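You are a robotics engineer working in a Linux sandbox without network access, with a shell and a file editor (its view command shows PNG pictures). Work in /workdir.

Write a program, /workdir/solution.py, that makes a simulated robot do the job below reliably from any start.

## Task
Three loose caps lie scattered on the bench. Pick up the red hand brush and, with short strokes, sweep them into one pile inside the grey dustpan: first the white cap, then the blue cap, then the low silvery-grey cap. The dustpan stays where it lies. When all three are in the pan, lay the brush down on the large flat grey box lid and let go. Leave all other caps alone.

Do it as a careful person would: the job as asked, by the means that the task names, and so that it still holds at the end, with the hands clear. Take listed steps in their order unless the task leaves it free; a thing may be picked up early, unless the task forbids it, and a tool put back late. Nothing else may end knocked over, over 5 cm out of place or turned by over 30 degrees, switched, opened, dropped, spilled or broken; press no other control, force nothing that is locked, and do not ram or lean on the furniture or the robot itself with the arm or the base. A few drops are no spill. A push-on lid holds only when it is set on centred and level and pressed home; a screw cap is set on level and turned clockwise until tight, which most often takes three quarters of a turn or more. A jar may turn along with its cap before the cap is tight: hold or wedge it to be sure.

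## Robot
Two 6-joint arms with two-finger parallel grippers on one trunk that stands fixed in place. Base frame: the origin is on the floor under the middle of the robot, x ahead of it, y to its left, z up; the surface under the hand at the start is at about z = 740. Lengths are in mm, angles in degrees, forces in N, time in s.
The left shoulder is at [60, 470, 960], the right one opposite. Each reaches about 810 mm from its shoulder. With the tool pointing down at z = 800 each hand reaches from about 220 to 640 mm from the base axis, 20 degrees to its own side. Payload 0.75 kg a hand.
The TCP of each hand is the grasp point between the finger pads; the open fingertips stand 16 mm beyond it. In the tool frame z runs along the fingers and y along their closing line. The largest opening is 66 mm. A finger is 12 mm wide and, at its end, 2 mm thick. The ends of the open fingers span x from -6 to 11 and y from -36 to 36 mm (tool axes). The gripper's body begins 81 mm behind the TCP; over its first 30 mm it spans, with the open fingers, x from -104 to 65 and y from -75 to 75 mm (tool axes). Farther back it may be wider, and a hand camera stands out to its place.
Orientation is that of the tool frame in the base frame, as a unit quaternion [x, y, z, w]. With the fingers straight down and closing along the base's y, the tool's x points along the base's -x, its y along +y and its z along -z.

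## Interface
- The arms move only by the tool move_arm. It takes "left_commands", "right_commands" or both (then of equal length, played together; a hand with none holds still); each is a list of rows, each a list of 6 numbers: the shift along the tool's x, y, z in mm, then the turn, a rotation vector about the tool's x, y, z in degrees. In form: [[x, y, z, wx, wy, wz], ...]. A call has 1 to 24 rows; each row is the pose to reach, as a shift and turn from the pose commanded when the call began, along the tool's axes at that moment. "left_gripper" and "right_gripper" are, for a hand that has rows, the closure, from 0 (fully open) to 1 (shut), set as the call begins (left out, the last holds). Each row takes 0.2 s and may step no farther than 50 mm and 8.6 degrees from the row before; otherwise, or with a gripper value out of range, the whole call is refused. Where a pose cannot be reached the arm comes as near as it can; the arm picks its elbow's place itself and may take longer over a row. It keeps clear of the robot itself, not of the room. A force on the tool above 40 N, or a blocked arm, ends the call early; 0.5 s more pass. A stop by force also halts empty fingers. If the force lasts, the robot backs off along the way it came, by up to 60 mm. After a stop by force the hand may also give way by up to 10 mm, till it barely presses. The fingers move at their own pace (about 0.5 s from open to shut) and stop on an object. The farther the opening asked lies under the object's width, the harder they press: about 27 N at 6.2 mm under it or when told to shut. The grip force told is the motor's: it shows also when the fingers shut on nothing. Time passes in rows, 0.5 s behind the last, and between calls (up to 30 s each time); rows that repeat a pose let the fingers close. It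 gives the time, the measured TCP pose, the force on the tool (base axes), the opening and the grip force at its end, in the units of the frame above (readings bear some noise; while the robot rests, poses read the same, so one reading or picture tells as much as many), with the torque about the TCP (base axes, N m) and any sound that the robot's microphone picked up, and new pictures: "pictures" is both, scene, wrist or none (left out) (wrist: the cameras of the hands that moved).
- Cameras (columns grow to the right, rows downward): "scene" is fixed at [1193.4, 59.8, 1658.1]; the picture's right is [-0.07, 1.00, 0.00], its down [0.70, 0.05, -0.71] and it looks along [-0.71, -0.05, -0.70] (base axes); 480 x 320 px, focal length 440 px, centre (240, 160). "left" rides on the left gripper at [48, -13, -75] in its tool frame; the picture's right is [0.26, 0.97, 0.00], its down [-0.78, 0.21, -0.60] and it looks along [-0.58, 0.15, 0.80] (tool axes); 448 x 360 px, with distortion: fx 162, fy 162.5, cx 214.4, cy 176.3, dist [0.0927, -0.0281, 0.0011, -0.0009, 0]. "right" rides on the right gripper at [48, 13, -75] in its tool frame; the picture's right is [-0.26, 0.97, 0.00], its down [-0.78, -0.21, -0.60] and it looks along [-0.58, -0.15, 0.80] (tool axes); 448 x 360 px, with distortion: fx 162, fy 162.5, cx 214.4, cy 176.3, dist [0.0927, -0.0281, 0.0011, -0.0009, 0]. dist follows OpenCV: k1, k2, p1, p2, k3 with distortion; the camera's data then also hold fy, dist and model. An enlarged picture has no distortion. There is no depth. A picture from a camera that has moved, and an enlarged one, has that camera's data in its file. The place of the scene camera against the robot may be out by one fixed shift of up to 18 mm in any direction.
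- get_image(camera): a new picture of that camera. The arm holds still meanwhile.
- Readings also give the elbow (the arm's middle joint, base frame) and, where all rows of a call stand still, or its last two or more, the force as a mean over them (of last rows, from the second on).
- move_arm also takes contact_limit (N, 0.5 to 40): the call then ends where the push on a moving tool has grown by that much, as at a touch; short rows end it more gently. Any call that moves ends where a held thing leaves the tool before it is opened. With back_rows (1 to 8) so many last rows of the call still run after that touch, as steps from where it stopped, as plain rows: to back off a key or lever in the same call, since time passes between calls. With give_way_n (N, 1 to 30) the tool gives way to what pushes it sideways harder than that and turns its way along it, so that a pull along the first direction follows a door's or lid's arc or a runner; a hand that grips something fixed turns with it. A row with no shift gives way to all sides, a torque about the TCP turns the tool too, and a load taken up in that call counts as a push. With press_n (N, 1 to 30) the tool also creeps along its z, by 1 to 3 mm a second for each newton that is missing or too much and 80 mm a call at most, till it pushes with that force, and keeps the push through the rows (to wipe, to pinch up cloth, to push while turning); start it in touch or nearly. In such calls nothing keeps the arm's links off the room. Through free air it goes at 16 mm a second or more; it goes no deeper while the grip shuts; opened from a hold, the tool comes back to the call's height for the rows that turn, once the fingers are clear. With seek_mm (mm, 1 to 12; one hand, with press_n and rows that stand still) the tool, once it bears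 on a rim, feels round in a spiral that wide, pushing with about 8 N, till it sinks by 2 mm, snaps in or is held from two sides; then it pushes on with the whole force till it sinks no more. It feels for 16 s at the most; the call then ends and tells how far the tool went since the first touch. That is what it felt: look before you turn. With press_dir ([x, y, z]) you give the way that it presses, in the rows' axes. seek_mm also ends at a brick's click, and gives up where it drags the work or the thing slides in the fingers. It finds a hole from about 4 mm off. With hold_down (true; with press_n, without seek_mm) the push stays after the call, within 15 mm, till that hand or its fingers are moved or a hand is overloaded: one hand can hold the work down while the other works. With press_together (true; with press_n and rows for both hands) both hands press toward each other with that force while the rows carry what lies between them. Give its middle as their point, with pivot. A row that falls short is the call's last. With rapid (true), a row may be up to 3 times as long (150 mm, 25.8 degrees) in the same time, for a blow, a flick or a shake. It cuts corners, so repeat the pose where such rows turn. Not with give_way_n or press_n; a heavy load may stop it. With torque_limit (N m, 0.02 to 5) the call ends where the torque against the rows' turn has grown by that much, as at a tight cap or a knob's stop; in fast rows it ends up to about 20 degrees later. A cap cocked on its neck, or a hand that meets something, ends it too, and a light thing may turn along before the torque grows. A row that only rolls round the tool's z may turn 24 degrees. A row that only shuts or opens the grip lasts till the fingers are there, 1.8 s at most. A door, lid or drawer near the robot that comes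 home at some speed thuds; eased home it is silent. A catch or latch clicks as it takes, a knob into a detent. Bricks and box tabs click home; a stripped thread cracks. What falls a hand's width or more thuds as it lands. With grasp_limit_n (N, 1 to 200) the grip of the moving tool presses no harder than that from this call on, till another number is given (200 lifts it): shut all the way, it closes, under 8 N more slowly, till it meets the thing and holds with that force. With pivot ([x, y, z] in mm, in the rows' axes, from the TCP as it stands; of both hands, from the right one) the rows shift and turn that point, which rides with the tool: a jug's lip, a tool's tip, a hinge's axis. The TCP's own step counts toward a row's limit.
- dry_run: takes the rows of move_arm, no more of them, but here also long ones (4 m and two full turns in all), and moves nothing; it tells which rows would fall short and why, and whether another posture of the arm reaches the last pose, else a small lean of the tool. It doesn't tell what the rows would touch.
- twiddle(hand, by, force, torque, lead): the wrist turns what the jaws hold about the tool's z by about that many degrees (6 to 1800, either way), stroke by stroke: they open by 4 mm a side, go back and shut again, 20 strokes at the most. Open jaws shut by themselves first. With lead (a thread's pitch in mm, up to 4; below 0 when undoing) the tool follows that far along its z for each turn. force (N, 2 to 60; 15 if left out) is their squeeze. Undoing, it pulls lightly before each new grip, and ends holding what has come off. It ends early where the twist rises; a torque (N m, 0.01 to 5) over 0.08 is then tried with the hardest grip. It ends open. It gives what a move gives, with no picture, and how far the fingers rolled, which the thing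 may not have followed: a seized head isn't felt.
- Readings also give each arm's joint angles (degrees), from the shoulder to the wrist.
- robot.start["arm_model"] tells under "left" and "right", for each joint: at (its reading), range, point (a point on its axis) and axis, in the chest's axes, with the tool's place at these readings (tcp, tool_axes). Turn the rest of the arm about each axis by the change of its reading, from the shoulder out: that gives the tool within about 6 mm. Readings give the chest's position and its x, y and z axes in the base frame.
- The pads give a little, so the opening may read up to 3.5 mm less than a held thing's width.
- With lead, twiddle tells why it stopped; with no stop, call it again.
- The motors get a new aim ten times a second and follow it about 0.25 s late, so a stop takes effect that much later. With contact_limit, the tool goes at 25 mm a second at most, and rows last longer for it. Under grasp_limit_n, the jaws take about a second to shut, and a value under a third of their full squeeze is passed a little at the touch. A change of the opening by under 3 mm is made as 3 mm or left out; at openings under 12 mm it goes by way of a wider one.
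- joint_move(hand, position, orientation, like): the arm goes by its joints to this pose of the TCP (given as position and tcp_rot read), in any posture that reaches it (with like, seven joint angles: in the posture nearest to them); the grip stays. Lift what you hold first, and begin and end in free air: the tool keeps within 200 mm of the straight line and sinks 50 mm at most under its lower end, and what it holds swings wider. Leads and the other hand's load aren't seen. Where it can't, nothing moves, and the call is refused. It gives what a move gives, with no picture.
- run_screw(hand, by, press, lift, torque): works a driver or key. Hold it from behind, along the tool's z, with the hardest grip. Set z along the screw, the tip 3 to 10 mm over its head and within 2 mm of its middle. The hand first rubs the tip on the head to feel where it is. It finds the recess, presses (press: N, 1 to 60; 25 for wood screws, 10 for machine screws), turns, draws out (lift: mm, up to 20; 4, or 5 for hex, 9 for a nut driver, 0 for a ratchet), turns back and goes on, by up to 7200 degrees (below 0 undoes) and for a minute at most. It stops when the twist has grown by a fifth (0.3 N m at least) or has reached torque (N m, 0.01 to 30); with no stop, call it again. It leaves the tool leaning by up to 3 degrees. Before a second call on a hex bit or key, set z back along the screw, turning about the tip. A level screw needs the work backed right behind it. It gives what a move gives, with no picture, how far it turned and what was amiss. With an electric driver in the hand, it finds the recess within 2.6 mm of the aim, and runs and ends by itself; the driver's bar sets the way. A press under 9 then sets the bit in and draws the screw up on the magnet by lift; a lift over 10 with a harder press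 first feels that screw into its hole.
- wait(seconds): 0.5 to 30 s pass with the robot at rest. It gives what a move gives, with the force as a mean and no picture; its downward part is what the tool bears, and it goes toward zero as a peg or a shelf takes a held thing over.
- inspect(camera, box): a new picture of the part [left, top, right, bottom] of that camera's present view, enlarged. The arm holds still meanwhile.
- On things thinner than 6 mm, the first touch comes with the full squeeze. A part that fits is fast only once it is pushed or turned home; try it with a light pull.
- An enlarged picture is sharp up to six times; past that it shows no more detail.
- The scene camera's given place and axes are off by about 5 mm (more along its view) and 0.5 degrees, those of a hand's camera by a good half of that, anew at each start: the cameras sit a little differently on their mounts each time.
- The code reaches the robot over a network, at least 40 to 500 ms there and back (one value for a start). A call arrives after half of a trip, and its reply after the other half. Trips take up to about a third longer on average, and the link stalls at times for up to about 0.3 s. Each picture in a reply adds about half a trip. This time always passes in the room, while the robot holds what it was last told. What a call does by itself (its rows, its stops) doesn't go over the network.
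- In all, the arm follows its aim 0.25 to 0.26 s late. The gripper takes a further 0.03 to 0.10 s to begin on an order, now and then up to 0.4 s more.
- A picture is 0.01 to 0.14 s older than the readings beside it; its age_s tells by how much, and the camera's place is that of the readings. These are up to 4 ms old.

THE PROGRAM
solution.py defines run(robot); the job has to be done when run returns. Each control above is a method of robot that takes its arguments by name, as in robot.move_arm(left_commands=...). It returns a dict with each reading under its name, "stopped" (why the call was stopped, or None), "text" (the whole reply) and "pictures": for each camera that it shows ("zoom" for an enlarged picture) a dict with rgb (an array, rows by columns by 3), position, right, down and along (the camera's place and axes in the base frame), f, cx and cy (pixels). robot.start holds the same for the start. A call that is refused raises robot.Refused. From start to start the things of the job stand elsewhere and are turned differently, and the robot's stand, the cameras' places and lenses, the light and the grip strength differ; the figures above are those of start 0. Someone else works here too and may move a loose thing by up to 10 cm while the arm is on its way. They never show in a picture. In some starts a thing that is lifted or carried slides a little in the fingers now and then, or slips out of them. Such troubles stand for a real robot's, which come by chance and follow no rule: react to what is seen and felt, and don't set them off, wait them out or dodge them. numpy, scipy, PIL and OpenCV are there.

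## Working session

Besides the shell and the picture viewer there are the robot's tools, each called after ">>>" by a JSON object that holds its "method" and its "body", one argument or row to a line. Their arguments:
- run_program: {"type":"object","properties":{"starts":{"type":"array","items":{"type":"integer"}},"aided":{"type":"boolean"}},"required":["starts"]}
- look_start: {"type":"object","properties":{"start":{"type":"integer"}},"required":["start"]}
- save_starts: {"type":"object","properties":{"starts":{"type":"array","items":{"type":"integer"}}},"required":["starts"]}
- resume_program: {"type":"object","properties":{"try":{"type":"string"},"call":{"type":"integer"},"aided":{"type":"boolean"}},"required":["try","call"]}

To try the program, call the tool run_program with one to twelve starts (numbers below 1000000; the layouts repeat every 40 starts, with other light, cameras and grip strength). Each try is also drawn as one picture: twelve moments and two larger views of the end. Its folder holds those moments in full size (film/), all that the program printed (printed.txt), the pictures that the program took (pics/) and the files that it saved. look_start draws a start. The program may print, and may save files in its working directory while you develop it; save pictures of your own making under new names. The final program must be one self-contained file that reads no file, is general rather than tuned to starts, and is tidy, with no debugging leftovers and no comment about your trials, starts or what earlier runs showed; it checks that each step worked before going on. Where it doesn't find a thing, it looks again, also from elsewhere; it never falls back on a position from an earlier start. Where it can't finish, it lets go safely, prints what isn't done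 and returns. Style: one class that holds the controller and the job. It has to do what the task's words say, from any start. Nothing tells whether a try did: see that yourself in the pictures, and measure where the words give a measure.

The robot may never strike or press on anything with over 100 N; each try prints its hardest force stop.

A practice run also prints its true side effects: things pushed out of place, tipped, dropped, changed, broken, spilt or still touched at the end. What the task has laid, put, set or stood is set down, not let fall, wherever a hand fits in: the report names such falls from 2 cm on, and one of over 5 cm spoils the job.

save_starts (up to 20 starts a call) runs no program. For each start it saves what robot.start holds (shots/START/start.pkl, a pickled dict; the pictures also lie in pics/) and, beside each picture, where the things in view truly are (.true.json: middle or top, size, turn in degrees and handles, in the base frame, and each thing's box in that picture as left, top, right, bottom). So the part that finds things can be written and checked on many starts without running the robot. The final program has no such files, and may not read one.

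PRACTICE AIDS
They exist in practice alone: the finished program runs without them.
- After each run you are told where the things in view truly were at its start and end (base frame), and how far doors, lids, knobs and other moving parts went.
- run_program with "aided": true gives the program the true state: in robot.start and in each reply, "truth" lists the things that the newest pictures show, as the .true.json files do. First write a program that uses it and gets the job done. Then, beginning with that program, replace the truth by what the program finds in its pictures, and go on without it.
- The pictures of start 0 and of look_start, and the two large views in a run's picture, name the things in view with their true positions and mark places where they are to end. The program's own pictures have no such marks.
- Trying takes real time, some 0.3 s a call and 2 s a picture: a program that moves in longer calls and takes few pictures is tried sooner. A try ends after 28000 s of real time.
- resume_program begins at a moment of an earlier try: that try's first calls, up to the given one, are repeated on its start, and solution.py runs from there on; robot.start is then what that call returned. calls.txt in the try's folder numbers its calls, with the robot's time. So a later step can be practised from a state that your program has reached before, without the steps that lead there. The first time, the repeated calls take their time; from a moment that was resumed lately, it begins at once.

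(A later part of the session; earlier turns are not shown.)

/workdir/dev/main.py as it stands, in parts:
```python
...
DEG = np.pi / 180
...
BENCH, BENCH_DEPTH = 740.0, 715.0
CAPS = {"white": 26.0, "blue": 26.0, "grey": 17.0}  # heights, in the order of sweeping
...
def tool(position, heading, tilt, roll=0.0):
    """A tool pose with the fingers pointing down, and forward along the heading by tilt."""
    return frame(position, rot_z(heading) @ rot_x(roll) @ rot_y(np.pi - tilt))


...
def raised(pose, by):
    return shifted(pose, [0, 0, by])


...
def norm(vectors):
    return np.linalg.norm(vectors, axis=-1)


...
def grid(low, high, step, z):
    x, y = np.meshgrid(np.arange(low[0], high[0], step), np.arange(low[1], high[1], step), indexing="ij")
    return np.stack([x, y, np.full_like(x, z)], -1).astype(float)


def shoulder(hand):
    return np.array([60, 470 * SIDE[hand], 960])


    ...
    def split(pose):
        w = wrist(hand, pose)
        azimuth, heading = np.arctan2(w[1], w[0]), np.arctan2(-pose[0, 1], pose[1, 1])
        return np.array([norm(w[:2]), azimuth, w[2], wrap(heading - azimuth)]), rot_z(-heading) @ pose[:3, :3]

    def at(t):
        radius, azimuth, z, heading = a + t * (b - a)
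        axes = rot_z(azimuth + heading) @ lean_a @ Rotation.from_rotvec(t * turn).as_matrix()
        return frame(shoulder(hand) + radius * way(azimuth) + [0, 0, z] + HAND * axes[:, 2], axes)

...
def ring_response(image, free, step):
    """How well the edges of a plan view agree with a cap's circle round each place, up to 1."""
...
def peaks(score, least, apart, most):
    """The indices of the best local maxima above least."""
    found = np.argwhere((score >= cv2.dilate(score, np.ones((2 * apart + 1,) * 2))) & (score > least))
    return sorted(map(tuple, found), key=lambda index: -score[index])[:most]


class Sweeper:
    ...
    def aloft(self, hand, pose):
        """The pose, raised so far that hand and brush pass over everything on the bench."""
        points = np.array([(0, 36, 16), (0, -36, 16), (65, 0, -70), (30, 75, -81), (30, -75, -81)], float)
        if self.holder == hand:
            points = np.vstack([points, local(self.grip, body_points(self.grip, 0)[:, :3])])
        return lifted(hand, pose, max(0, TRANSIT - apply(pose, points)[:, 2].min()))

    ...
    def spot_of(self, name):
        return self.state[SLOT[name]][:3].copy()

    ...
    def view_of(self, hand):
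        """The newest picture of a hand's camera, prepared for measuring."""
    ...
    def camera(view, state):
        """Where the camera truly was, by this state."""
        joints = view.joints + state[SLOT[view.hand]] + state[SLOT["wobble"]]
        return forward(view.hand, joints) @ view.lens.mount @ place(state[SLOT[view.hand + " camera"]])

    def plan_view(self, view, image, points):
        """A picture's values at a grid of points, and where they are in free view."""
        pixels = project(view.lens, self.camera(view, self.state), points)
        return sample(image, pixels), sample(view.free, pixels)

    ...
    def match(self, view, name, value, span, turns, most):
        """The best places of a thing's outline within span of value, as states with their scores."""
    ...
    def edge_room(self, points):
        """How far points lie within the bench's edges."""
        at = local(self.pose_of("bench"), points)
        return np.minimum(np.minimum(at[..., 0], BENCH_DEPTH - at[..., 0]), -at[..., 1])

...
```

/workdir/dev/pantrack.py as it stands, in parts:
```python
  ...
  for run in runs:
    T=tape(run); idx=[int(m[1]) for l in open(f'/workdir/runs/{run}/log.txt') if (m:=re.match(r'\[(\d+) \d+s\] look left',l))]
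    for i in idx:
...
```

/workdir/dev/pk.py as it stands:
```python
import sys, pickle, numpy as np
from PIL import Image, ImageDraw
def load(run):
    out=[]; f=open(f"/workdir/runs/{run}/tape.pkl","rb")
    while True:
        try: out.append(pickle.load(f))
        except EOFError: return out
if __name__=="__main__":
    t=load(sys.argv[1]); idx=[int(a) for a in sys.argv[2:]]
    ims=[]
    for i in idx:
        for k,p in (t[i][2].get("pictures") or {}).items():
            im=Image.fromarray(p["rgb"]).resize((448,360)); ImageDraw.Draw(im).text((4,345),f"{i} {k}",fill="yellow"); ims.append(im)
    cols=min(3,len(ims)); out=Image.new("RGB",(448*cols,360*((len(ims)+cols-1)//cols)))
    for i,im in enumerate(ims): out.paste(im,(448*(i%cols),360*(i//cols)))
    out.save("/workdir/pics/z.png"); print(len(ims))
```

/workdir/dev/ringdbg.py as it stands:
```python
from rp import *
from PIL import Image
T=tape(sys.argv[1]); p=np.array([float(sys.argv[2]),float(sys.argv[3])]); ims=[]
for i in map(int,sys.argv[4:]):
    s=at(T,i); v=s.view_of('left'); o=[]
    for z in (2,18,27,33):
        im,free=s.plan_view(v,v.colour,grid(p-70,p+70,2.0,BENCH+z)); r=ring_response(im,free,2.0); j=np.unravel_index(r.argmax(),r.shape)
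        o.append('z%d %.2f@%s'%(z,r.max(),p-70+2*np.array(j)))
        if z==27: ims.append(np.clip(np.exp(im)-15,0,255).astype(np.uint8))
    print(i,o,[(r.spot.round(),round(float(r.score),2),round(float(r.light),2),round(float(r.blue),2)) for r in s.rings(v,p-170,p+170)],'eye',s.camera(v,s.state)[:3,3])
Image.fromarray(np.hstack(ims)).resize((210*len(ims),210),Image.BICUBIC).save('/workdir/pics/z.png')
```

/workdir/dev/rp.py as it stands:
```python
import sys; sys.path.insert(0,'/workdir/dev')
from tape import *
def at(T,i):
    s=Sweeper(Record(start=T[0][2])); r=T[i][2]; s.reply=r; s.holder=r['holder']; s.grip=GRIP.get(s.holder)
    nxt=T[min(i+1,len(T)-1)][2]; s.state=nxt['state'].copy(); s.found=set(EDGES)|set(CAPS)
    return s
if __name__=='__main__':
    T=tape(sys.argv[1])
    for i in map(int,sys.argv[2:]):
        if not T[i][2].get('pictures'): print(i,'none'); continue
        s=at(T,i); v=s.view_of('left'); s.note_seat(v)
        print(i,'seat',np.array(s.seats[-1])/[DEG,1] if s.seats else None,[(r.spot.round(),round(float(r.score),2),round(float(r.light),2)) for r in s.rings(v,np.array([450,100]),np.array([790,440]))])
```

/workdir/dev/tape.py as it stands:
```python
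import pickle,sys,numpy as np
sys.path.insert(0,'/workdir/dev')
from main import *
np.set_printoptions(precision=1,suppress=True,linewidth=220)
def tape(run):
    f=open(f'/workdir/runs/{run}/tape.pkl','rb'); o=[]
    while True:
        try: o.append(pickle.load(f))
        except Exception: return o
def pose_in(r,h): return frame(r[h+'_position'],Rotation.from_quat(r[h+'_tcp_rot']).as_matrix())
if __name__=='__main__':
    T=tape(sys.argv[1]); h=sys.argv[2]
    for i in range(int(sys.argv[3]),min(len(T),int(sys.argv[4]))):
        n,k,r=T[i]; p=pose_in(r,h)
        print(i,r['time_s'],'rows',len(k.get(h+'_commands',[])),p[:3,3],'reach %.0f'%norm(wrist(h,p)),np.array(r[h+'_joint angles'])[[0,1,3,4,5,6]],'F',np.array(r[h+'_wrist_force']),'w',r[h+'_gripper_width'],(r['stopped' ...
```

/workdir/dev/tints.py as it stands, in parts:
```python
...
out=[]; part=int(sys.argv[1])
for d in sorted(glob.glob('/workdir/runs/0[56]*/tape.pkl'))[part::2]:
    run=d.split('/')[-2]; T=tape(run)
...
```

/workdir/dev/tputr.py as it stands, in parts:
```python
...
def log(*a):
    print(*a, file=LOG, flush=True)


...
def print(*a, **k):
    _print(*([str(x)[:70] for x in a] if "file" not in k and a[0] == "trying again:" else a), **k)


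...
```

>>> {"method": "run_program", "body": {
  "starts": [525,526,527,528,529,531,532,533,534,535,536,537]
}}

```text
start 525: the program ran to its end; ended at 1585 s after 732 calls; force stops 0; side effects: none; picture: runs/078_start525/film.png
truly, at the start (base frame, mm): hand brush middle [254.0, -257.0, 779.0], turned -87.0 degrees; ribbed cap middle [623.0, -106.0, 753.0], turned 93.0 degrees; dustpan middle [584.0, 315.0, 772.0], turned -33.0 degrees; ribbed cap middle [411.0, 12.0, 753.0], turned 108.0 degrees; short-shot cap middle [247.0, 86.0, 748.0], turned 105.0 degrees; packing box lid middle [480.0, -322.0, 749.0], turned 162.0 degrees
truly, at the end (base frame, mm): hand brush middle [478.0, -320.0, 797.0], turned 177.0 degrees; ribbed cap middle [612.0, 294.0, 757.0], turned 73.0 degrees; dustpan middle [583.0, 315.0, 772.0], turned -33.0 degrees; ribbed cap middle [676.0, 338.0, 757.0], turned 88.0 degrees; short-shot cap middle [667.0, 282.0, 753.0], turned 88.0 degrees; packing box lid middle [480.0, -322.0, 749.0], turned 162.0 degrees; marker pen middle [490.0, -650.0, 749.0], turned -70.0 degrees; sponge middle [590.0, -640.0, 756.0]
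truly, parts that move: right bench drawer slides from 0 (shut) to 360 (open) mm: 0 at the start, 0 to 0 on the way, 0 at the end; mould cleaner spray button slides from 0 (shut) to 3 (open) mm: -0 at the start, -0 to -0 on the way, -0 at the end; power off button slides from 0 (shut) to 3 (open) mm: -0 at the start, -0 to -0 on the way, -0 at the end
trying again: the brush left the hand
calls 732 swept 3 laid True wall 1186

start 526: the program ran to its end; ended at 629 s after 230 calls; force stops 0; side effects: none; picture: runs/078_start526/film.png
truly, at the start (base frame, mm): hand brush middle [322.0, -199.0, 779.0], turned 41.0 degrees; ribbed cap middle [607.0, 80.0, 753.0], turned -39.0 degrees; dustpan middle [538.0, 385.0, 772.0], turned -23.0 degrees; ribbed cap middle [462.0, 77.0, 753.0], turned -147.0 degrees; short-shot cap middle [256.0, 123.0, 748.0], turned -10.0 degrees; packing box lid middle [597.0, -276.0, 749.0], turned -81.0 degrees; left bench drawer middle [383.0, 200.0, 616.0], slid to 0.0 (shut 0.0, open 360.0)
truly, at the end (base frame, mm): hand brush middle [596.0, -272.0, 797.0], turned 114.0 degrees; ribbed cap middle [562.0, 347.0, 757.0], turned -29.0 degrees; dustpan middle [537.0, 386.0, 772.0], turned -23.0 degrees; ribbed cap middle [599.0, 400.0, 757.0], turned 165.0 degrees; short-shot cap middle [619.0, 347.0, 753.0], turned -9.0 degrees; packing box lid middle [597.0, -276.0, 749.0], turned -81.0 degrees; marker pen middle [540.0, -600.0, 749.0], turned -70.0 degrees
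truly, parts that move: left bench drawer slides from 0 (shut) to 360 (open) mm: 0 at the start, 0 to 0 on the way, 0 at the end; right bench drawer slides from 0 (shut) to 360 (open) mm: 0 at the start, 0 to 0 on the way, 0 at the end; mould cleaner spray button slides from 0 (shut) to 3 (open) mm: -0 at the start, -0 to -0 on the way, -0 at the end; mould release spray button slides from 0 (shut) to 3 (open) mm: -0 at the start, -0 to -0 on the way, -0 at the end
calls 230 swept 3 laid True wall 518

start 527: the program ran to its end; ended at 1094 s after 466 calls; force stops 0; side effects: none; picture: runs/078_start527/film.png
truly, at the start (base frame, mm): hand brush middle [361.0, -276.0, 779.0], turned 88.0 degrees; ribbed cap middle [588.0, -30.0, 753.0], turned 134.0 degrees; dustpan middle [506.0, 302.0, 772.0], turned 2.0 degrees; ribbed cap middle [434.0, 5.0, 753.0], turned 8.0 degrees; short-shot cap middle [346.0, 107.0, 748.0], turned 101.0 degrees; packing box lid middle [603.0, -290.0, 749.0], turned 92.0 degrees
truly, at the end (base frame, mm): hand brush middle [602.0, -286.0, 797.0], turned 107.0 degrees; ribbed cap middle [541.0, 298.0, 757.0], turned 2.0 degrees; dustpan middle [506.0, 302.0, 772.0], turned 2.0 degrees; ribbed cap middle [566.0, 223.0, 757.0], turned 34.0 degrees; short-shot cap middle [595.0, 272.0, 753.0], turned 107.0 degrees; packing box lid middle [603.0, -290.0, 749.0], turned 92.0 degrees; marker pen middle [540.0, -650.0, 749.0], turned -70.0 degrees
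truly, parts that move: right bench drawer slides from 0 (shut) to 360 (open) mm: 0 at the start, 0 to 0 on the way, 0 at the end; mould cleaner spray button slides from 0 (shut) to 3 (open) mm: -0 at the start, -0 to -0 on the way, -0 at the end; left bench drawer slides from 0 (shut) to 360 (open) mm: 0 at the start, 0 to 0 on the way, 0 at the end; mould release spray button slides from 0 (shut) to 3 (open) mm: -0 at the start, -0 to -0 on the way, -0 at the end; rust guard spray button slides from 0 (shut) to 3 (open) mm: -0 at the start, -0 to -0 on the way, -0 at the end
calls 466 swept 3 laid True wall 804

start 528: the program ran to its end; ended at 349 s after 124 calls; force stops 0; side effects: none; picture: runs/078_start528/film.png
truly, at the start (base frame, mm): hand brush middle [288.0, -254.0, 779.0], turned -80.0 degrees; ribbed cap middle [618.0, 60.0, 753.0], turned -141.0 degrees; dustpan middle [520.0, 330.0, 772.0], turned -120.0 degrees; ribbed cap middle [354.0, 56.0, 753.0], turned -39.0 degrees; short-shot cap middle [249.0, 148.0, 748.0], turned -145.0 degrees; packing box lid middle [537.0, -287.0, 749.0], turned -89.0 degrees
truly, at the end (base frame, mm): hand brush middle [534.0, -279.0, 797.0], turned 107.0 degrees; ribbed cap middle [505.0, 316.0, 757.0], turned -157.0 degrees; dustpan middle [524.0, 338.0, 772.0], turned -120.0 degrees; ribbed cap middle [541.0, 269.0, 757.0], turned -45.0 degrees; short-shot cap middle [484.0, 263.0, 753.0], turned -159.0 degrees; packing box lid middle [537.0, -287.0, 749.0], turned -89.0 degrees; marker pen middle [440.0, -600.0, 749.0], turned -70.0 degrees; sponge middle [540.0, -590.0, 756.0]
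truly, parts that move: mould release spray button slides from 0 (shut) to 3 (open) mm: -0 at the start, -0 to -0 on the way, -0 at the end; mould cleaner spray button slides from 0 (shut) to 3 (open) mm: -0 at the start, -0 to -0 on the way, -0 at the end; rust guard spray button slides from 0 (shut) to 3 (open) mm: -0 at the start, -0 to -0 on the way, -0 at the end
calls 124 swept 3 laid True wall 317

start 529: the program ran to its end; ended at 396 s after 135 calls; force stops 0; side effects: none; picture: runs/078_start529/film.png
truly, at the start (base frame, mm): hand brush middle [307.0, -247.0, 779.0], turned 63.0 degrees; ribbed cap middle [596.0, -68.0, 753.0], turned -67.0 degrees; dustpan middle [627.0, 233.0, 772.0], turned 171.0 degrees; ribbed cap middle [411.0, -36.0, 753.0], turned -29.0 degrees; short-shot cap middle [246.0, 30.0, 748.0], turned -53.0 degrees; packing box lid middle [590.0, -340.0, 749.0], turned -90.0 degrees; left bench drawer middle [333.0, 100.0, 616.0], slid to 0.0 (shut 0.0, open 360.0)
truly, at the end (base frame, mm): hand brush middle [502.0, 15.0, 779.0], turned -59.0 degrees; dustpan middle [628.0, 234.0, 772.0], turned 171.0 degrees; ribbed cap middle [411.0, -36.0, 753.0], turned -29.0 degrees; short-shot cap middle [246.0, 30.0, 748.0], turned -53.0 degrees; packing box lid middle [590.0, -340.0, 749.0], turned -90.0 degrees; marker pen middle [490.0, -700.0, 749.0], turned -70.0 degrees
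truly, parts that move: left bench drawer slides from 0 (shut) to 360 (open) mm: 0 at the start, 0 to 0 on the way, 0 at the end; mould cleaner spray button slides from 0 (shut) to 3 (open) mm: -0 at the start, -0 to -0 on the way, -0 at the end
trying again: the brush left the hand
stopping: the white cap isn't to be seen; not done: the white cap isn't in the pan, the blue cap isn't in the pan, the grey cap isn't in the pan, the brush isn't on the lid
calls 135 swept 0 laid False wall 347

start 531: the program ran to its end; ended at 976 s after 314 calls; force stops 0; side effects: none; picture: runs/078_start531/film.png
truly, at the start (base frame, mm): hand brush middle [297.0, -315.0, 779.0], turned 58.0 degrees; ribbed cap middle [551.0, -90.0, 753.0], turned -48.0 degrees; dustpan middle [575.0, 255.0, 772.0], turned -81.0 degrees; ribbed cap middle [350.0, -40.0, 753.0], turned -90.0 degrees; short-shot cap middle [252.0, 51.0, 748.0], turned 11.0 degrees; packing box lid middle [540.0, -340.0, 749.0], turned -90.0 degrees; mould cleaner spray button middle [800.0, -245.0, 929.0], slid to -0.0 (shut 0.0, open 3.0); spare wear plate middle [730.0, -370.0, 751.0], turned -90.0 degrees
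truly, at the end (base frame, mm): hand brush middle [538.0, -338.0, 797.0], turned 105.0 degrees; ribbed cap middle [599.0, 245.0, 756.0], turned 17.0 degrees; dustpan middle [574.0, 246.0, 772.0], turned -78.0 degrees; ribbed cap middle [636.0, 201.0, 757.0], turned -93.0 degrees; short-shot cap middle [586.0, 171.0, 753.0], turned -72.0 degrees; packing box lid middle [540.0, -340.0, 749.0], turned -90.0 degrees; marker pen middle [440.0, -700.0, 749.0], turned -70.0 degrees; sponge middle [540.0, -690.0, 756.0]
truly, parts that move: mould cleaner spray button slides from 0 (shut) to 3 (open) mm: -0 at the start, -0 to -0 on the way, -0 at the end; power off button slides from 0 (shut) to 3 (open) mm: -0 at the start, -0 to -0 on the way, -0 at the end; power on button slides from 0 (shut) to 3 (open) mm: -0 at the start, -0 to -0 on the way, -0 at the end
trying again: the brush left the hand
trying again: the grip missed the brush
trying again: the brush left the hand
calls 314 swept 3 laid True wall 748

start 532: the program ran to its end; ended at 387 s after 121 calls; force stops 0; side effects: none; picture: runs/078_start532/film.png
truly, at the start (base frame, mm): hand brush middle [280.0, -231.0, 779.0], turned 87.0 degrees; ribbed cap middle [572.0, -49.0, 753.0], turned -113.0 degrees; dustpan middle [599.0, 289.0, 772.0], turned -129.0 degrees; ribbed cap middle [397.0, 16.0, 753.0], turned 35.0 degrees; short-shot cap middle [298.0, 108.0, 748.0], turned -88.0 degrees; packing box lid middle [557.0, -312.0, 749.0], turned -88.0 degrees; left bench drawer middle [333.0, 150.0, 616.0], slid to 0.0 (shut 0.0, open 360.0)
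truly, at the end (base frame, mm): hand brush middle [553.0, -307.0, 797.0], turned 108.0 degrees; ribbed cap middle [579.0, 266.0, 757.0], turned -96.0 degrees; dustpan middle [599.0, 289.0, 772.0], turned -129.0 degrees; ribbed cap middle [599.0, 205.0, 757.0], turned 18.0 degrees; short-shot cap middle [542.0, 215.0, 753.0], turned -101.0 degrees; packing box lid middle [557.0, -312.0, 749.0], turned -88.0 degrees; marker pen middle [490.0, -650.0, 749.0], turned -70.0 degrees; sponge middle [590.0, -640.0, 756.0]
truly, parts that move: left bench drawer slides from 0 (shut) to 360 (open) mm: 0 at the start, 0 to 0 on the way, 0 at the end; right bench drawer slides from 0 (shut) to 360 (open) mm: 0 at the start, 0 to 0 on the way, 0 at the end; mould cleaner spray button slides from 0 (shut) to 3 (open) mm: -0 at the start, -0 to -0 on the way, -0 at the end; mould release spray button slides from 0 (shut) to 3 (open) mm: -0 at the start, -0 to -0 on the way, -0 at the end; rust guard spray button slides from 0 (shut) to 3 (open) mm: -0 at the start, -0 to -0 on the way, -0 at the end
calls 121 swept 3 laid True wall 321

start 533: the program ran to its end; ended at 544 s after 169 calls; force stops 0; side effects: none; picture: runs/078_start533/film.png
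truly, at the start (base frame, mm): hand brush middle [305.0, -335.0, 779.0], turned 44.0 degrees; ribbed cap middle [558.0, -62.0, 753.0], turned 141.0 degrees; dustpan middle [657.0, 264.0, 772.0], turned 101.0 degrees; ribbed cap middle [381.0, 7.0, 753.0], turned -102.0 degrees; short-shot cap middle [278.0, 104.0, 748.0], turned -67.0 degrees; packing box lid middle [565.0, -340.0, 749.0], turned -90.0 degrees
truly, at the end (base frame, mm): hand brush middle [560.0, -333.0, 797.0], turned 107.0 degrees; dustpan middle [658.0, 263.0, 772.0], turned 101.0 degrees; packing box lid middle [565.0, -340.0, 749.0], turned -90.0 degrees; marker pen middle [490.0, -650.0, 749.0], turned -70.0 degrees; sponge middle [590.0, -640.0, 756.0]
truly, parts that move: right bench drawer slides from 0 (shut) to 360 (open) mm: 0 at the start, 0 to 0 on the way, 0 at the end; mould cleaner spray button slides from 0 (shut) to 3 (open) mm: -0 at the start, -0 to -0 on the way, -0 at the end; rust guard spray button slides from 0 (shut) to 3 (open) mm: -0 at the start, -0 to -0 on the way, -0 at the end; power on button slides from 0 (shut) to 3 (open) mm: -0 at the start, -0 to -0 on the way, -0 at the end
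calls 169 swept 3 laid True wall 449

start 534: the program ran to its end; ended at 934 s after 339 calls; force stops 0; side effects: none; picture: runs/078_start534/film.png
truly, at the start (base frame, mm): hand brush middle [468.0, -232.0, 779.0], turned 86.0 degrees; ribbed cap middle [704.0, 195.0, 753.0], turned -165.0 degrees; dustpan middle [620.0, 456.0, 772.0], turned 170.0 degrees; ribbed cap middle [450.0, 160.0, 753.0], turned -90.0 degrees; short-shot cap middle [271.0, 232.0, 748.0], turned -119.0 degrees; packing box lid middle [640.0, -140.0, 749.0], turned -90.0 degrees; left bench drawer middle [383.0, 300.0, 616.0], slid to 0.0 (shut 0.0, open 360.0)
truly, at the end (base frame, mm): hand brush middle [635.0, -138.0, 797.0], turned -121.0 degrees; ribbed cap middle [601.0, 466.0, 757.0], turned -163.0 degrees; dustpan middle [620.0, 456.0, 772.0], turned 171.0 degrees; ribbed cap middle [562.0, 415.0, 757.0], turned -97.0 degrees; short-shot cap middle [544.0, 469.0, 753.0], turned -170.0 degrees; packing box lid middle [640.0, -140.0, 749.0], turned -90.0 degrees; marker pen middle [540.0, -500.0, 749.0], turned -70.0 degrees
truly, parts that move: left bench drawer slides from 0 (shut) to 360 (open) mm: 0 at the start, 0 to 0 on the way, 0 at the end; right bench drawer slides from 0 (shut) to 360 (open) mm: 0 at the start, 0 to 0 on the way, 0 at the end; mould release spray button slides from 0 (shut) to 3 (open) mm: -0 at the start, -0 to -0 on the way, -0 at the end; mould cleaner spray button slides from 0 (shut) to 3 (open) mm: -0 at the start, -0 to -0 on the way, -0 at the end; rust guard spray button slides from 0 (shut) to 3 (open) mm: -0 at the start, -0 to -0 on the way, -0 at the end
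calls 339 swept 3 laid True wall 660

start 535: the program ran to its end; ended at 515 s after 155 calls; force stops 0; side effects: none; picture: runs/078_start535/film.png
truly, at the start (base frame, mm): hand brush middle [277.0, -456.0, 779.0], turned 77.0 degrees; ribbed cap middle [618.0, -53.0, 753.0], turned -43.0 degrees; dustpan middle [593.0, 197.0, 772.0], turned 159.0 degrees; ribbed cap middle [413.0, -63.0, 753.0], turned -178.0 degrees; short-shot cap middle [346.0, 17.0, 748.0], turned -176.0 degrees; packing box lid middle [590.0, -390.0, 749.0], turned -90.0 degrees
truly, at the end (base frame, mm): hand brush middle [590.0, -386.0, 797.0], turned 105.0 degrees; ribbed cap middle [572.0, 210.0, 757.0], turned -44.0 degrees; dustpan middle [600.0, 196.0, 772.0], turned 160.0 degrees; ribbed cap middle [540.0, 151.0, 757.0], turned -160.0 degrees; short-shot cap middle [515.0, 202.0, 753.0], turned 140.0 degrees; packing box lid middle [590.0, -390.0, 749.0], turned -90.0 degrees; marker pen middle [490.0, -750.0, 749.0], turned -70.0 degrees
truly, parts that move: mould cleaner spray button slides from 0 (shut) to 3 (open) mm: -0 at the start, -0 to -0 on the way, -0 at the end; right bench drawer slides from 0 (shut) to 360 (open) mm: 0 at the start, 0 to 0 on the way, 0 at the end; mould release spray button slides from 0 (shut) to 3 (open) mm: -0 at the start, -0 to -0 on the way, -0 at the end; power off button slides from 0 (shut) to 3 (open) mm: -0 at the start, -0 to -0 on the way, -0 at the end
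calls 155 swept 3 laid True wall 435

start 536: the program ran to its end; ended at 392 s after 134 calls; force stops 0; side effects: none; picture: runs/078_start536/film.png
truly, at the start (base frame, mm): hand brush middle [307.0, -410.0, 779.0], turned 82.0 degrees; ribbed cap middle [571.0, -78.0, 753.0], turned 91.0 degrees; dustpan middle [655.0, 259.0, 772.0], turned -171.0 degrees; ribbed cap middle [383.0, -41.0, 753.0], turned -110.0 degrees; short-shot cap middle [253.0, 49.0, 748.0], turned 157.0 degrees; packing box lid middle [557.0, -316.0, 749.0], turned 93.0 degrees
truly, at the end (base frame, mm): hand brush middle [558.0, -315.0, 797.0], turned 108.0 degrees; ribbed cap middle [638.0, 251.0, 757.0], turned 100.0 degrees; dustpan middle [659.0, 260.0, 772.0], turned -171.0 degrees; ribbed cap middle [615.0, 199.0, 757.0], turned -103.0 degrees; short-shot cap middle [573.0, 238.0, 753.0], turned 166.0 degrees; packing box lid middle [557.0, -316.0, 749.0], turned 93.0 degrees; marker pen middle [490.0, -700.0, 749.0], turned -70.0 degrees
truly, parts that move: mould cleaner spray button slides from 0 (shut) to 3 (open) mm: -0 at the start, -0 to -0 on the way, -0 at the end; right bench drawer slides from 0 (shut) to 360 (open) mm: 0 at the start, 0 to 0 on the way, 0 at the end; left bench drawer slides from 0 (shut) to 360 (open) mm: 0 at the start, 0 to 0 on the way, 0 at the end; mould release spray button slides from 0 (shut) to 3 (open) mm: -0 at the start, -0 to -0 on the way, -0 at the end
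calls 134 swept 3 laid True wall 333

start 537: the program ran to its end; ended at 733 s after 207 calls; force stops 0; side effects: none; picture: runs/078_start537/film.png
truly, at the start (base frame, mm): hand brush middle [341.0, -376.0, 779.0], turned 96.0 degrees; ribbed cap middle [604.0, -28.0, 753.0], turned 45.0 degrees; dustpan middle [507.0, 246.0, 772.0], turned 109.0 degrees; ribbed cap middle [354.0, -10.0, 753.0], turned 174.0 degrees; short-shot cap middle [280.0, 60.0, 748.0], turned -90.0 degrees; packing box lid middle [540.0, -340.0, 749.0], turned -90.0 degrees
truly, at the end (base frame, mm): hand brush middle [538.0, -335.0, 797.0], turned 105.0 degrees; ribbed cap middle [498.0, 271.0, 757.0], turned 64.0 degrees; dustpan middle [507.0, 246.0, 772.0], turned 109.0 degrees; ribbed cap middle [445.0, 292.0, 757.0], turned 166.0 degrees; short-shot cap middle [486.0, 333.0, 753.0], turned -92.0 degrees; packing box lid middle [540.0, -340.0, 749.0], turned -90.0 degrees; marker pen middle [440.0, -700.0, 749.0], turned -70.0 degrees; sponge middle [540.0, -690.0, 756.0]
truly, parts that move: mould cleaner spray button slides from 0 (shut) to 3 (open) mm: -0 at the start, -0 to -0 on the way, -0 at the end; mould release spray button slides from 0 (shut) to 3 (open) mm: -0 at the start, -0 to -0 on the way, -0 at the end; rust guard spray button slides from 0 (shut) to 3 (open) mm: -0 at the start, -0 to -0 on the way, -0 at the end; power off button slides from 0 (shut) to 3 (open) mm: -0 at the start, -0 to -0 on the way, -0 at the end
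calls 207 swept 3 laid True wall 568
```

```bash
cd /workdir; grep -v "sweep_stroke $" runs/078_start529/log.txt | cut -c1-170 | sed -n '10,110p'; grep "stays" runs/078_start533/log.txt
```

```text
   offs [ 1.6 -0.  -0.3 -2.9 -1.3 -0.7  0.3  0.1 -0.1 -2.  -0.1  3.8]
[9 42s] look right {'pan': None, 'bench': None, 'lid': True}
[9 42s] check_brush right True brush[ 306 -253]/63/r0/z1
[13 50s] take right w 35.5 seat 0/0
[23 68s] put brush[ 340 -140]/-90/r0/z0
[25 75s] look left {'pan': None, 'bench': True, 'lid': True}
[25 75s] check_brush left True brush[ 337 -141]/-91/r0/z-1
[31 86s] settle 1/-0
[31 86s] take left w 21.5 seat 1/-0
[32 90s] look left {'pan': None, 'bench': None, 'lid': True}
[32 90s] track_caps ['white']
[32 90s] find_cap white[595 -72] pan[461 260]/-10 age 3 seat 2/-1 w 21.5
[32 90s] next_stroke white at [ 189.  -304.4] dir 73 turn 82 L 95.0 hold [  1. 116.  14. -28.]  price 24.8
[35 102s] look left {'pan': None, 'bench': None, 'lid': True}
[35 102s] track_caps ['white']
[35 102s] find_cap white[630  13] pan[461 260]/-10 age 4 seat 5/4 w 21.5 OFF along -4 side -8
[35 102s] next_stroke white at [ 209.  -214.6] dir 170 turn 180 L 120.0 hold [ -2. 128.  28.   0.]  price 23.1
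[38 112s] look left {'pan': True, 'bench': None, 'lid': None}
[38 112s] track_caps ['white']
[38 112s] find_cap white[520  36] pan[460 260]/-10 age 0 seat 5/4 w 21.5 OFF along -7 side -4
[38 112s] next_stroke white at [  97.9 -210.6] dir -175 turn -165 L 65.0 hold [ -1.  25.   3. -14.]  price 14.8
[41 123s] look left {'pan': True, 'bench': None, 'lid': None}
[41 123s] track_caps ['blue']
[42 125s] look left {'pan': None, 'bench': None, 'lid': None}
[42 125s] track_caps ['white', 'blue']
[42 125s] find_cap white[462  29] pan[461 259]/-10 age 1 seat 1/8 w 21.5 OFF along -6 side 2
[42 125s] next_stroke white at [  41.  -226.7] dir 132 turn 142 L 115.0 hold [ -1. 120.  25. -28.]  price 12.0
[45 140s] look left {'pan': True, 'bench': None, 'lid': None}
[45 140s] track_caps ['blue']
[46 142s] look left {'pan': True, 'bench': None, 'lid': None}
[46 142s] track_caps []
[47 144s] look left {'pan': True, 'bench': None, 'lid': None}
[47 144s] track_caps []
[48 147s] look left {'pan': None, 'bench': None, 'lid': None}
[48 147s] track_caps ['blue']
[49 149s] look left {'pan': True, 'bench': None, 'lid': None}
[49 149s] track_caps []
[50 152s] look left {'pan': True, 'bench': None, 'lid': None}
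[50 152s] track_caps []
[52 160s] look left {'pan': True, 'bench': None, 'lid': None}
[52 160s] track_caps []
[53 164s] look left {'pan': None, 'bench': None, 'lid': None}
[53 164s] track_caps ['white', 'grey']
   STOPPED 54 stopped in row 16 (left hand): the held thing left
[54 168s] put raised the brush left the hand
[54 168s] look raised the brush left the hand
[54 168s] find_cap raised the brush left the hand
[55 170s] look left {'pan': True, 'bench': None, 'lid': None}
[56 173s] look left {'pan': True, 'bench': False, 'lid': None}
[56 173s] search_brush True brush[486 264]/-102/r90/z20
[56 173s] find_brush brush[486 264]/-102/r90/z20
[58 181s] look left {'pan': True, 'bench': True, 'lid': None}
[58 181s] check_brush left True brush[483 246]/-102/r90/z18
[69 207s] look left {'pan': True, 'bench': True, 'lid': None}
[70 209s] look left {'pan': True, 'bench': True, 'lid': None}
[70 209s] search_brush True brush[404 273]/-103/r180/z70
[70 209s] find_brush brush[404 273]/-103/r180/z70
[72 215s] look left {'pan': True, 'bench': None, 'lid': None}
[72 215s] check_brush left True brush[404 272]/-103/r180/z70
[85 247s] look left {'pan': True, 'bench': True, 'lid': None}
[86 249s] look left {'pan': True, 'bench': True, 'lid': None}
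[86 249s] search_brush True brush[366 224]/75/r0/z-0
[86 249s] find_brush brush[366 224]/75/r0/z-0
[87 253s] look left {'pan': True, 'bench': True, 'lid': None}
[87 253s] check_brush left True brush[365 224]/75/r0/z-0
[93 264s] settle 3/2
[93 264s] take left w 21.5 seat 3/2
[94 267s] look left {'pan': True, 'bench': None, 'lid': None}
[94 267s] track_caps []
[95 270s] look left {'pan': True, 'bench': None, 'lid': None}
[95 270s] track_caps []
[96 272s] look left {'pan': True, 'bench': None, 'lid': None}
[96 272s] track_caps []
[97 275s] look left {'pan': True, 'bench': None, 'lid': None}
[97 275s] track_caps ['blue']
[98 277s] look left {'pan': True, 'bench': None, 'lid': None}
[98 277s] track_caps []
[99 279s] look left {'pan': True, 'bench': None, 'lid': None}
[99 279s] track_caps []
[100 282s] look left {'pan': True, 'bench': None, 'lid': None}
[100 282s] track_caps ['grey']
[101 284s] look left {'pan': None, 'bench': None, 'lid': None}
[101 284s] track_caps ['grey']
[102 289s] look left {'pan': None, 'bench': None, 'lid': None}
[102 289s] track_caps ['blue']
[112 306s] put brush[500  20]/-60/r0/z0
[113 308s] look left {'pan': True, 'bench': None, 'lid': None}
[113 308s] track_caps []
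[114 313s] look left {'pan': True, 'bench': True, 'lid': None}
[114 313s] track_caps ['blue']
[115 316s] look left {'pan': True, 'bench': True, 'lid': None}
[115 316s] track_caps ['grey']
[116 319s] look left {'pan': True, 'bench': True, 'lid': None}
[116 319s] track_caps ['grey']
[117 323s] look left {'pan': True, 'bench': True, 'lid': None}
[117 323s] track_caps []
[118 327s] look left {'pan': True, 'bench': None, 'lid': True}
[118 327s] track_caps []
[120 335s] look left {'pan': True, 'bench': True, 'lid': None}
[120 335s] track_caps []
[121 338s] look left {'pan': None, 'bench': None, 'lid': True}
[64 200s] next_stroke white at [135.2 -17.9] stays
[90 297s] next_stroke blue at [ 88.9 -28.9] stays
[132 453s] next_stroke grey at [80.4 18.1] stays
```

View /workdir/runs/078_start529/film.png

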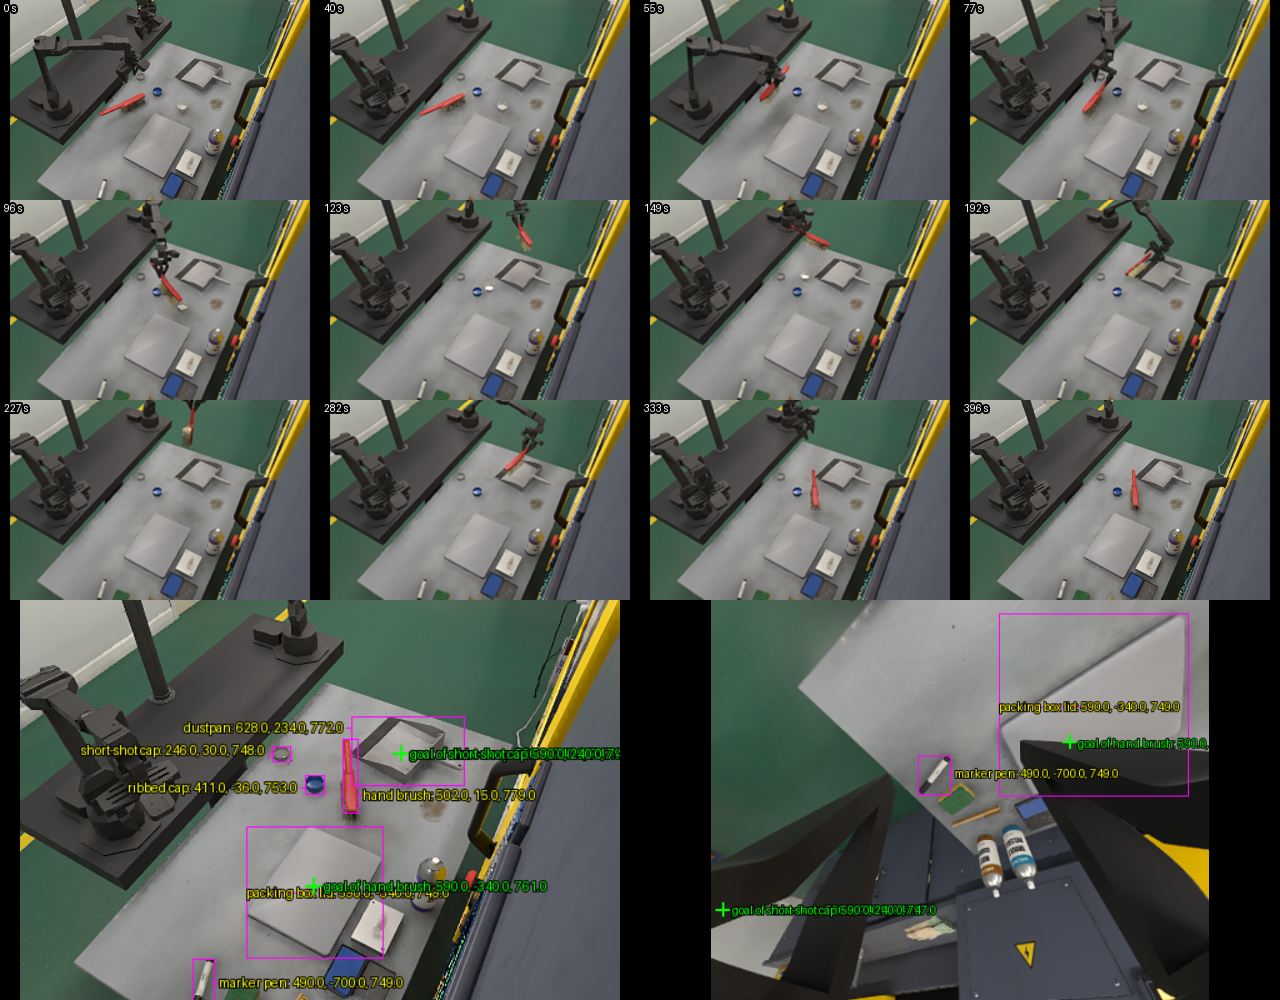

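```bash
cd /workdir/dev; python3 pk.py 078_start529 41 45 46 47 48 49 50 53 55; cp ../pics/z.png ../pics/z1.png; OMP_NUM_THREADS=1 python3 ringdbg.py 078_start529 385 112 45 46 47 48 49 50 53
```

```text
9
45 ['z2 0.46@[403. 112.]', 'z18 0.58@[389.  90.]', 'z27 0.57@[391. 108.]', 'z33 0.57@[393. 120.]'] [(array([414., -30., 767.]), 0.58, -0.82, 0.9)] eye [448.  569.5 996.1]
46 ['z2 0.42@[403. 112.]', 'z18 0.60@[381.  82.]', 'z27 0.62@[389. 100.]', 'z33 0.58@[395. 112.]'] [(array([393., 109., 767.]), 0.43, -0.1, -0.11)] eye [521.6 428.2 935.1]
47 ['z2 0.53@[395.  76.]', 'z18 0.61@[391.  92.]', 'z27 0.62@[389. 102.]', 'z33 0.62@[389. 108.]'] [(array([411., -16., 758.]), 0.43, -0.66, 0.68)] eye [ 358.   393.3 1055.4]
48 ['z2 0.19@[401.  92.]', 'z18 0.19@[399. 100.]', 'z27 0.19@[397. 106.]', 'z33 0.19@[397. 110.]'] [(array([412., -37., 767.]), 0.47, -0.71, 1.01)] eye [380.2 236.  992.4]
49 ['z2 0.40@[413.  84.]', 'z18 0.42@[399.  94.]', 'z27 0.43@[391. 100.]', 'z33 0.41@[385. 104.]'] [] eye [219.5 259.2 995.9]
50 ['z2 0.16@[421. 180.]', 'z18 0.19@[405. 172.]', 'z27 0.20@[395. 166.]', 'z33 0.19@[389. 162.]'] [] eye [231.6  34.9 936. ]
53 ['z2 0.62@[367.  76.]', 'z18 0.71@[385.  92.]', 'z27 0.74@[393. 100.]', 'z33 0.76@[399. 106.]'] [(array([383.,  93., 758.]), 0.58, -0.02, -0.12), (array([253.,  31., 758.]), 0.49, -0.2, -0.07)] eye [580.3 267.2 930.8]
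```

View /workdir/pics/z1.png

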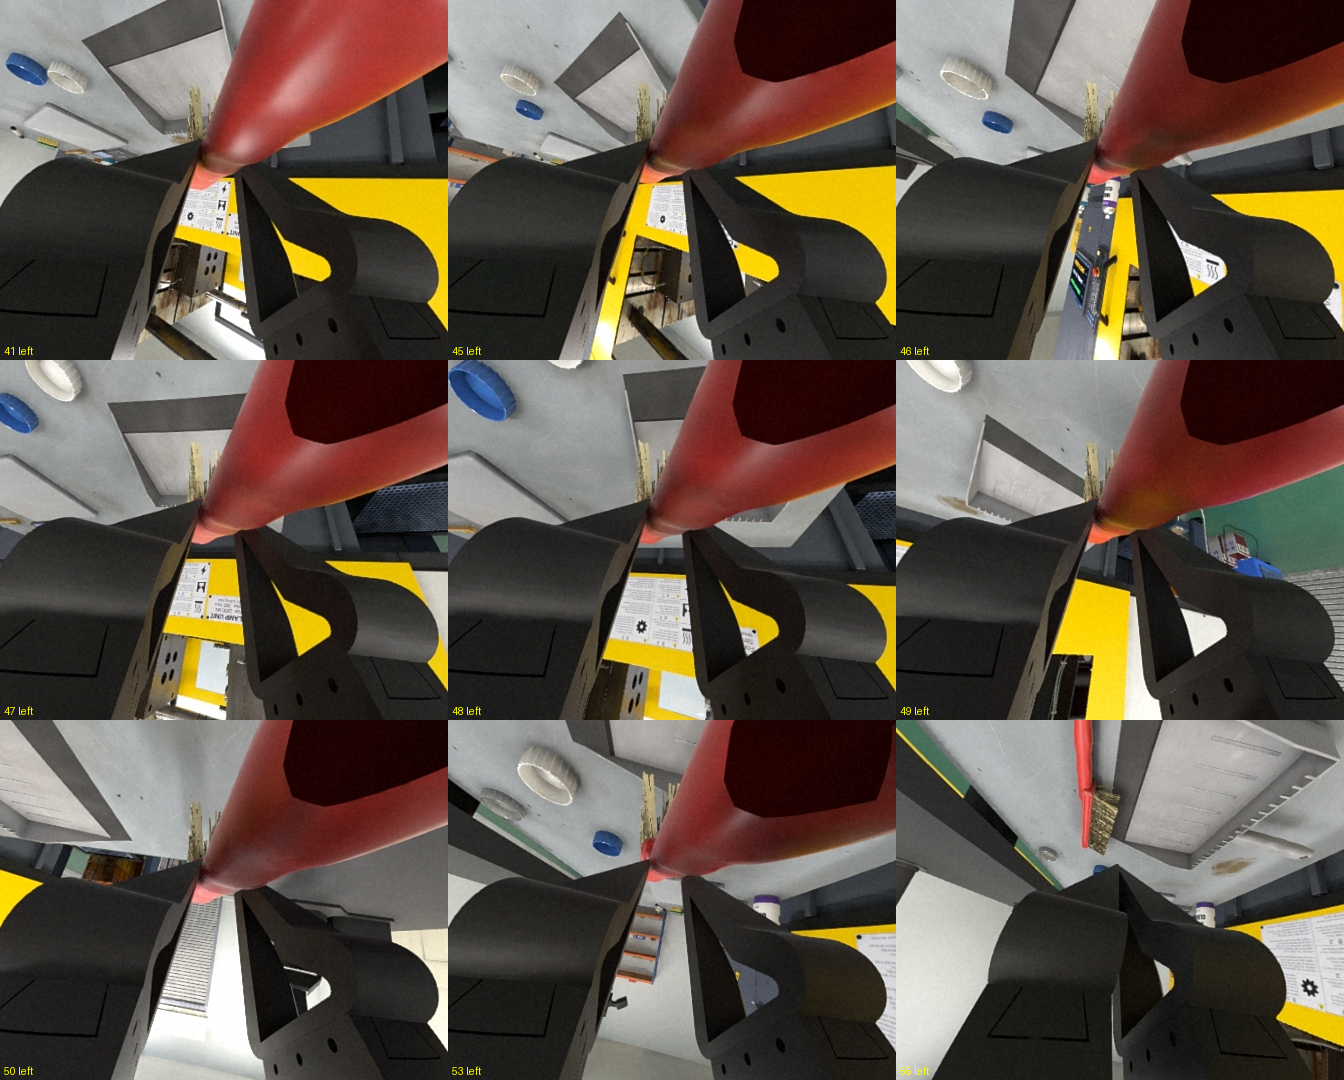

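View /workdir/pics/z.png

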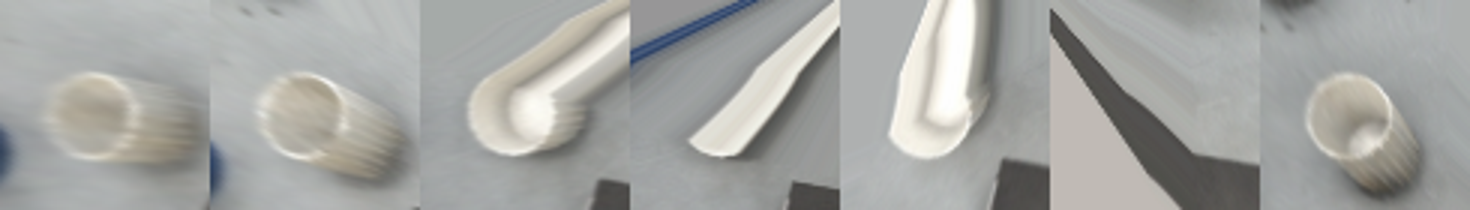

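```bash
cd /workdir/dev; cat > ringdata.py <<'E'
import glob,re
from rp import *
out=[]; part=int(sys.argv[1])
for d in sorted(glob.glob('/workdir/runs/0[56]*/tape.pkl'))[::-1][part::2]:
    run=d.split('/')[-2]; T=tape(run)
    if len(T)<20 or not T[0][2].get('truth') or 'holder' not in T[5][2] or len(T[5][2]['state'])!=72 or 'left' not in (T[0][2].get('pictures') or {}): continue
    idx=[int(m[1]) for l in open(f'/workdir/runs/{run}/log.txt') if (m:=re.match(r'\[(\d+) \d+s\] track_caps',l))]
    for i in idx[::max(1,len(idx)//14)]:
        if i+1>=len(T) or not T[i][2].get('truth'): continue
        caps=[(t['name'],np.array(t.get('centre',t.get('top')))) for t in T[i][2]['truth'] if t['name'] in('ribbed cap','short-shot cap')]
        s=at(T,i); v=s.view_of('left'); cam=s.camera(v,s.state); eye=cam[:3,3]
        ray=cam[:3,:3]@([-0.7,-0.62,1] if s.holder=='left' else [0.1,-0.5,1]); mid=eye+ray*(BENCH-eye[2])/ray[2]
        low,high=mid[:2]-170,mid[:2]+170; R={}
        for z in (2,18,27):
            im,free=s.plan_view(v,v.colour,grid(low,high,2.0,BENCH+z)); R[z]=ring_response(im,free,2.0).astype(np.float16)
        out.append(dict(run=run,i=i,caps=caps,eye=eye,low=low,R=R,free=cv2.blur(free.astype(np.float32),(30,30)).astype(np.float16),known=[s.spot_of(c) for c in CAPS],im=np.clip(np.exp(im)-15,0,255).astype(np.uint8),edge=s.edge_room(grid(low,high,2.0,BENCH))>0))
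pickle.dump(out,open(f'/workdir/dev/ringdata{part}.pkl','wb')); print(len(out))
E
(OMP_NUM_THREADS=1 timeout 570 python3 ringdata.py 0 & OMP_NUM_THREADS=1 timeout 570 python3 ringdata.py 1; wait)
cat > ringeval.py <<'E'
import pickle,numpy as np,cv2,sys
from main import *
np.set_printoptions(precision=2,suppress=True,linewidth=200)
D=pickle.load(open('ringdata0.pkl','rb'))+pickle.load(open('ringdata1.pkl','rb'))
def ev(f,label):
    real=[];ph=[]
    for d in D:
        R={z:r.astype(np.float32) for z,r in d['R'].items()}; sc=f(R,d); S=np.maximum(sc[18],sc[27]); P=[]
        for i,j in peaks(S,0.3,18,8):
            if d['free'][i,j]<0.8 or not d['edge'][i,j]: continue
            p=d['low']+2*np.array([i,j]); im=np.log(d['im'].astype(float)+15); t=np.median(im[max(i-8,0):i+9,max(j-8,0):j+9],(0,1))-np.median(im[d['free']>0.5],0)
            P.append((p,S[i,j],t[2]-t[0]<-0.2 and t.mean()<-0.1,(i,j)))
        for n,c in d['caps']:
            i,j=((c[:2]-d['low'])/2).astype(int)
            if not(20<i<150 and 20<j<150) or d['free'][i,j]<0.97: continue
            el=np.degrees(np.arctan2(d['eye'][2]-765,norm(d['eye'][:2]-c[:2]))); m=[x for x in P if norm(x[0]-c[:2])<22]
            e=np.nan
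            if m:
                h=27 if n=='ribbed cap' else 18; i,j=m[0][3]; a=sc[h][max(i-4,0):i+5,max(j-4,0):j+5]; w=np.maximum(a-0.8*a.max(),1e-9); g=np.mgrid[max(i-4,0):i+5,max(j-4,0):j+5][:,:a.shape[0],:a.shape[1]]
                e=norm(d['low']+2*(g*w).sum((1,2))/w.sum()-c[:2])
            real.append((el,m[0][1] if m else 0,e))
        ph+=[s for p,s,st,_ in P if not st and min([norm(p-c[:2]) for _,c in d['caps']]+[norm(p-k[:2]) for k in d['known']])>25]
    real=np.array(real); ph=np.array(ph); o=f'{label:22s}'
    for n in (10,30,90):
        th=np.sort(ph)[-n]; o+=f' | ph{n} th {th:.2f} miss {(real[:,1]<=th).sum()}'
    print(o,'| err',np.nanpercentile(real[:,2],[50,90,99]),len(real)); return real
if __name__=='__main__':
    r=ev(lambda R,d:{h:0.6*R[h]+0.4*R[2] for h in (18,27)},'now')
    for a,b in ((0,25),(25,30),(30,35),(35,45),(45,90)):
        m=(r[:,0]>a)&(r[:,0]<=b); print('  elev',a,b,m.sum(),'miss %.2f'%(r[m,1]<0.42).mean(),'score',np.percentile(r[m,1],[10,50]),'err',np.nanpercentile(r[m,2],[50,90]))
    ev(lambda R,d:{h:0.75*R[h]+0.25*R[2] for h in (18,27)},'.75')
    ev(lambda R,d:{h:R[h] for h in (18,27)},'rim')
    for k in (3,5,7):
        ev(lambda R,d:{h:0.6*R[h]+0.4*cv2.dilate(R[2],np.ones((k,k))) for h in (18,27)},f'dil{k}')
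    ev(lambda R,d:{h:0.75*R[h]+0.25*cv2.dilate(R[2],np.ones((5,5))) for h in (18,27)},f'.75 dil5')
E
OMP_NUM_THREADS=1 python3 ringeval.py
```

```text
523
566
now                    | ph10 th 0.41 miss 82 | ph30 th 0.36 miss 70 | ph90 th 0.32 miss 66 | err [ 6.46 12.57 17.48] 1176
  elev 0 25 40 miss 0.23 score [0.   0.54] err [ 6.93 11.16]
  elev 25 30 240 miss 0.18 score [0.   0.61] err [ 6.66 12.18]
  elev 30 35 521 miss 0.04 score [0.49 0.64] err [ 6.65 12.66]
  elev 35 45 272 miss 0.03 score [0.59 0.69] err [ 6.36 12.5 ]
  elev 45 90 103 miss 0.04 score [0.63 0.74] err [ 5.39 12.3 ]
.75                    | ph10 th 0.49 miss 75 | ph30 th 0.42 miss 56 | ph90 th 0.35 miss 48 | err [ 6.28 12.48 17.63] 1176
rim                    | ph10 th 0.80 miss 824 | ph30 th 0.76 miss 634 | ph90 th 0.66 miss 338 | err [ 6.42 13.66 20.45] 1176
dil3                   | ph10 th 0.42 miss 74 | ph30 th 0.37 miss 65 | ph90 th 0.33 miss 63 | err [ 6.39 12.49 17.58] 1176
dil5                   | ph10 th 0.43 miss 67 | ph30 th 0.38 miss 57 | ph90 th 0.34 miss 57 | err [ 6.47 12.55 17.92] 1176
dil7                   | ph10 th 0.48 miss 78 | ph30 th 0.40 miss 54 | ph90 th 0.36 miss 54 | err [ 6.44 12.64 17.88] 1176
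.75 dil5               | ph10 th 0.51 miss 79 | ph30 th 0.43 miss 55 | ph90 th 0.36 miss 51 | err [ 6.29 12.55 18.49] 1176
```

```bash
cd /workdir/dev; cat > t4.py <<'E'
from rp import *
T=tape('078_start529'); s=at(T,45); v=s.view_of('left'); lens=v.lens
for tilt in (40,26,12):
    up=tool(shoulder('left')*[1,1,0]+[250,0,0],0,tilt*DEG); up=raised(up,s.aloft('left',up)[2,3]); cam=up@lens.mount
    o=[]
    for x,y in ((-0.62, -0.66), (-0.85, -0.58), (-0.5, -0.5), (-0.9, -0.8),(-0.5,-0.8)):
        ray=cam[:3,:3]@[x,y,1]; el=np.degrees(np.arcsin(-ray[2]/norm(ray))); o.append('%.0f/%.0f'%(el,(cam[2,3]-760)/np.sin(el*DEG)))
    print(tilt,up[2,3].round(),cam[2,3].round(),o)
E
python3 t4.py
```

```text
40 909.0 936.0 ['35/308', '27/385', '31/338', '33/321', '42/262']
26 947.0 995.0 ['46/324', '38/383', '44/338', '43/344', '54/290']
12 980.0 1044.0 ['56/342', '47/388', '56/345', '51/367', '64/317']
```

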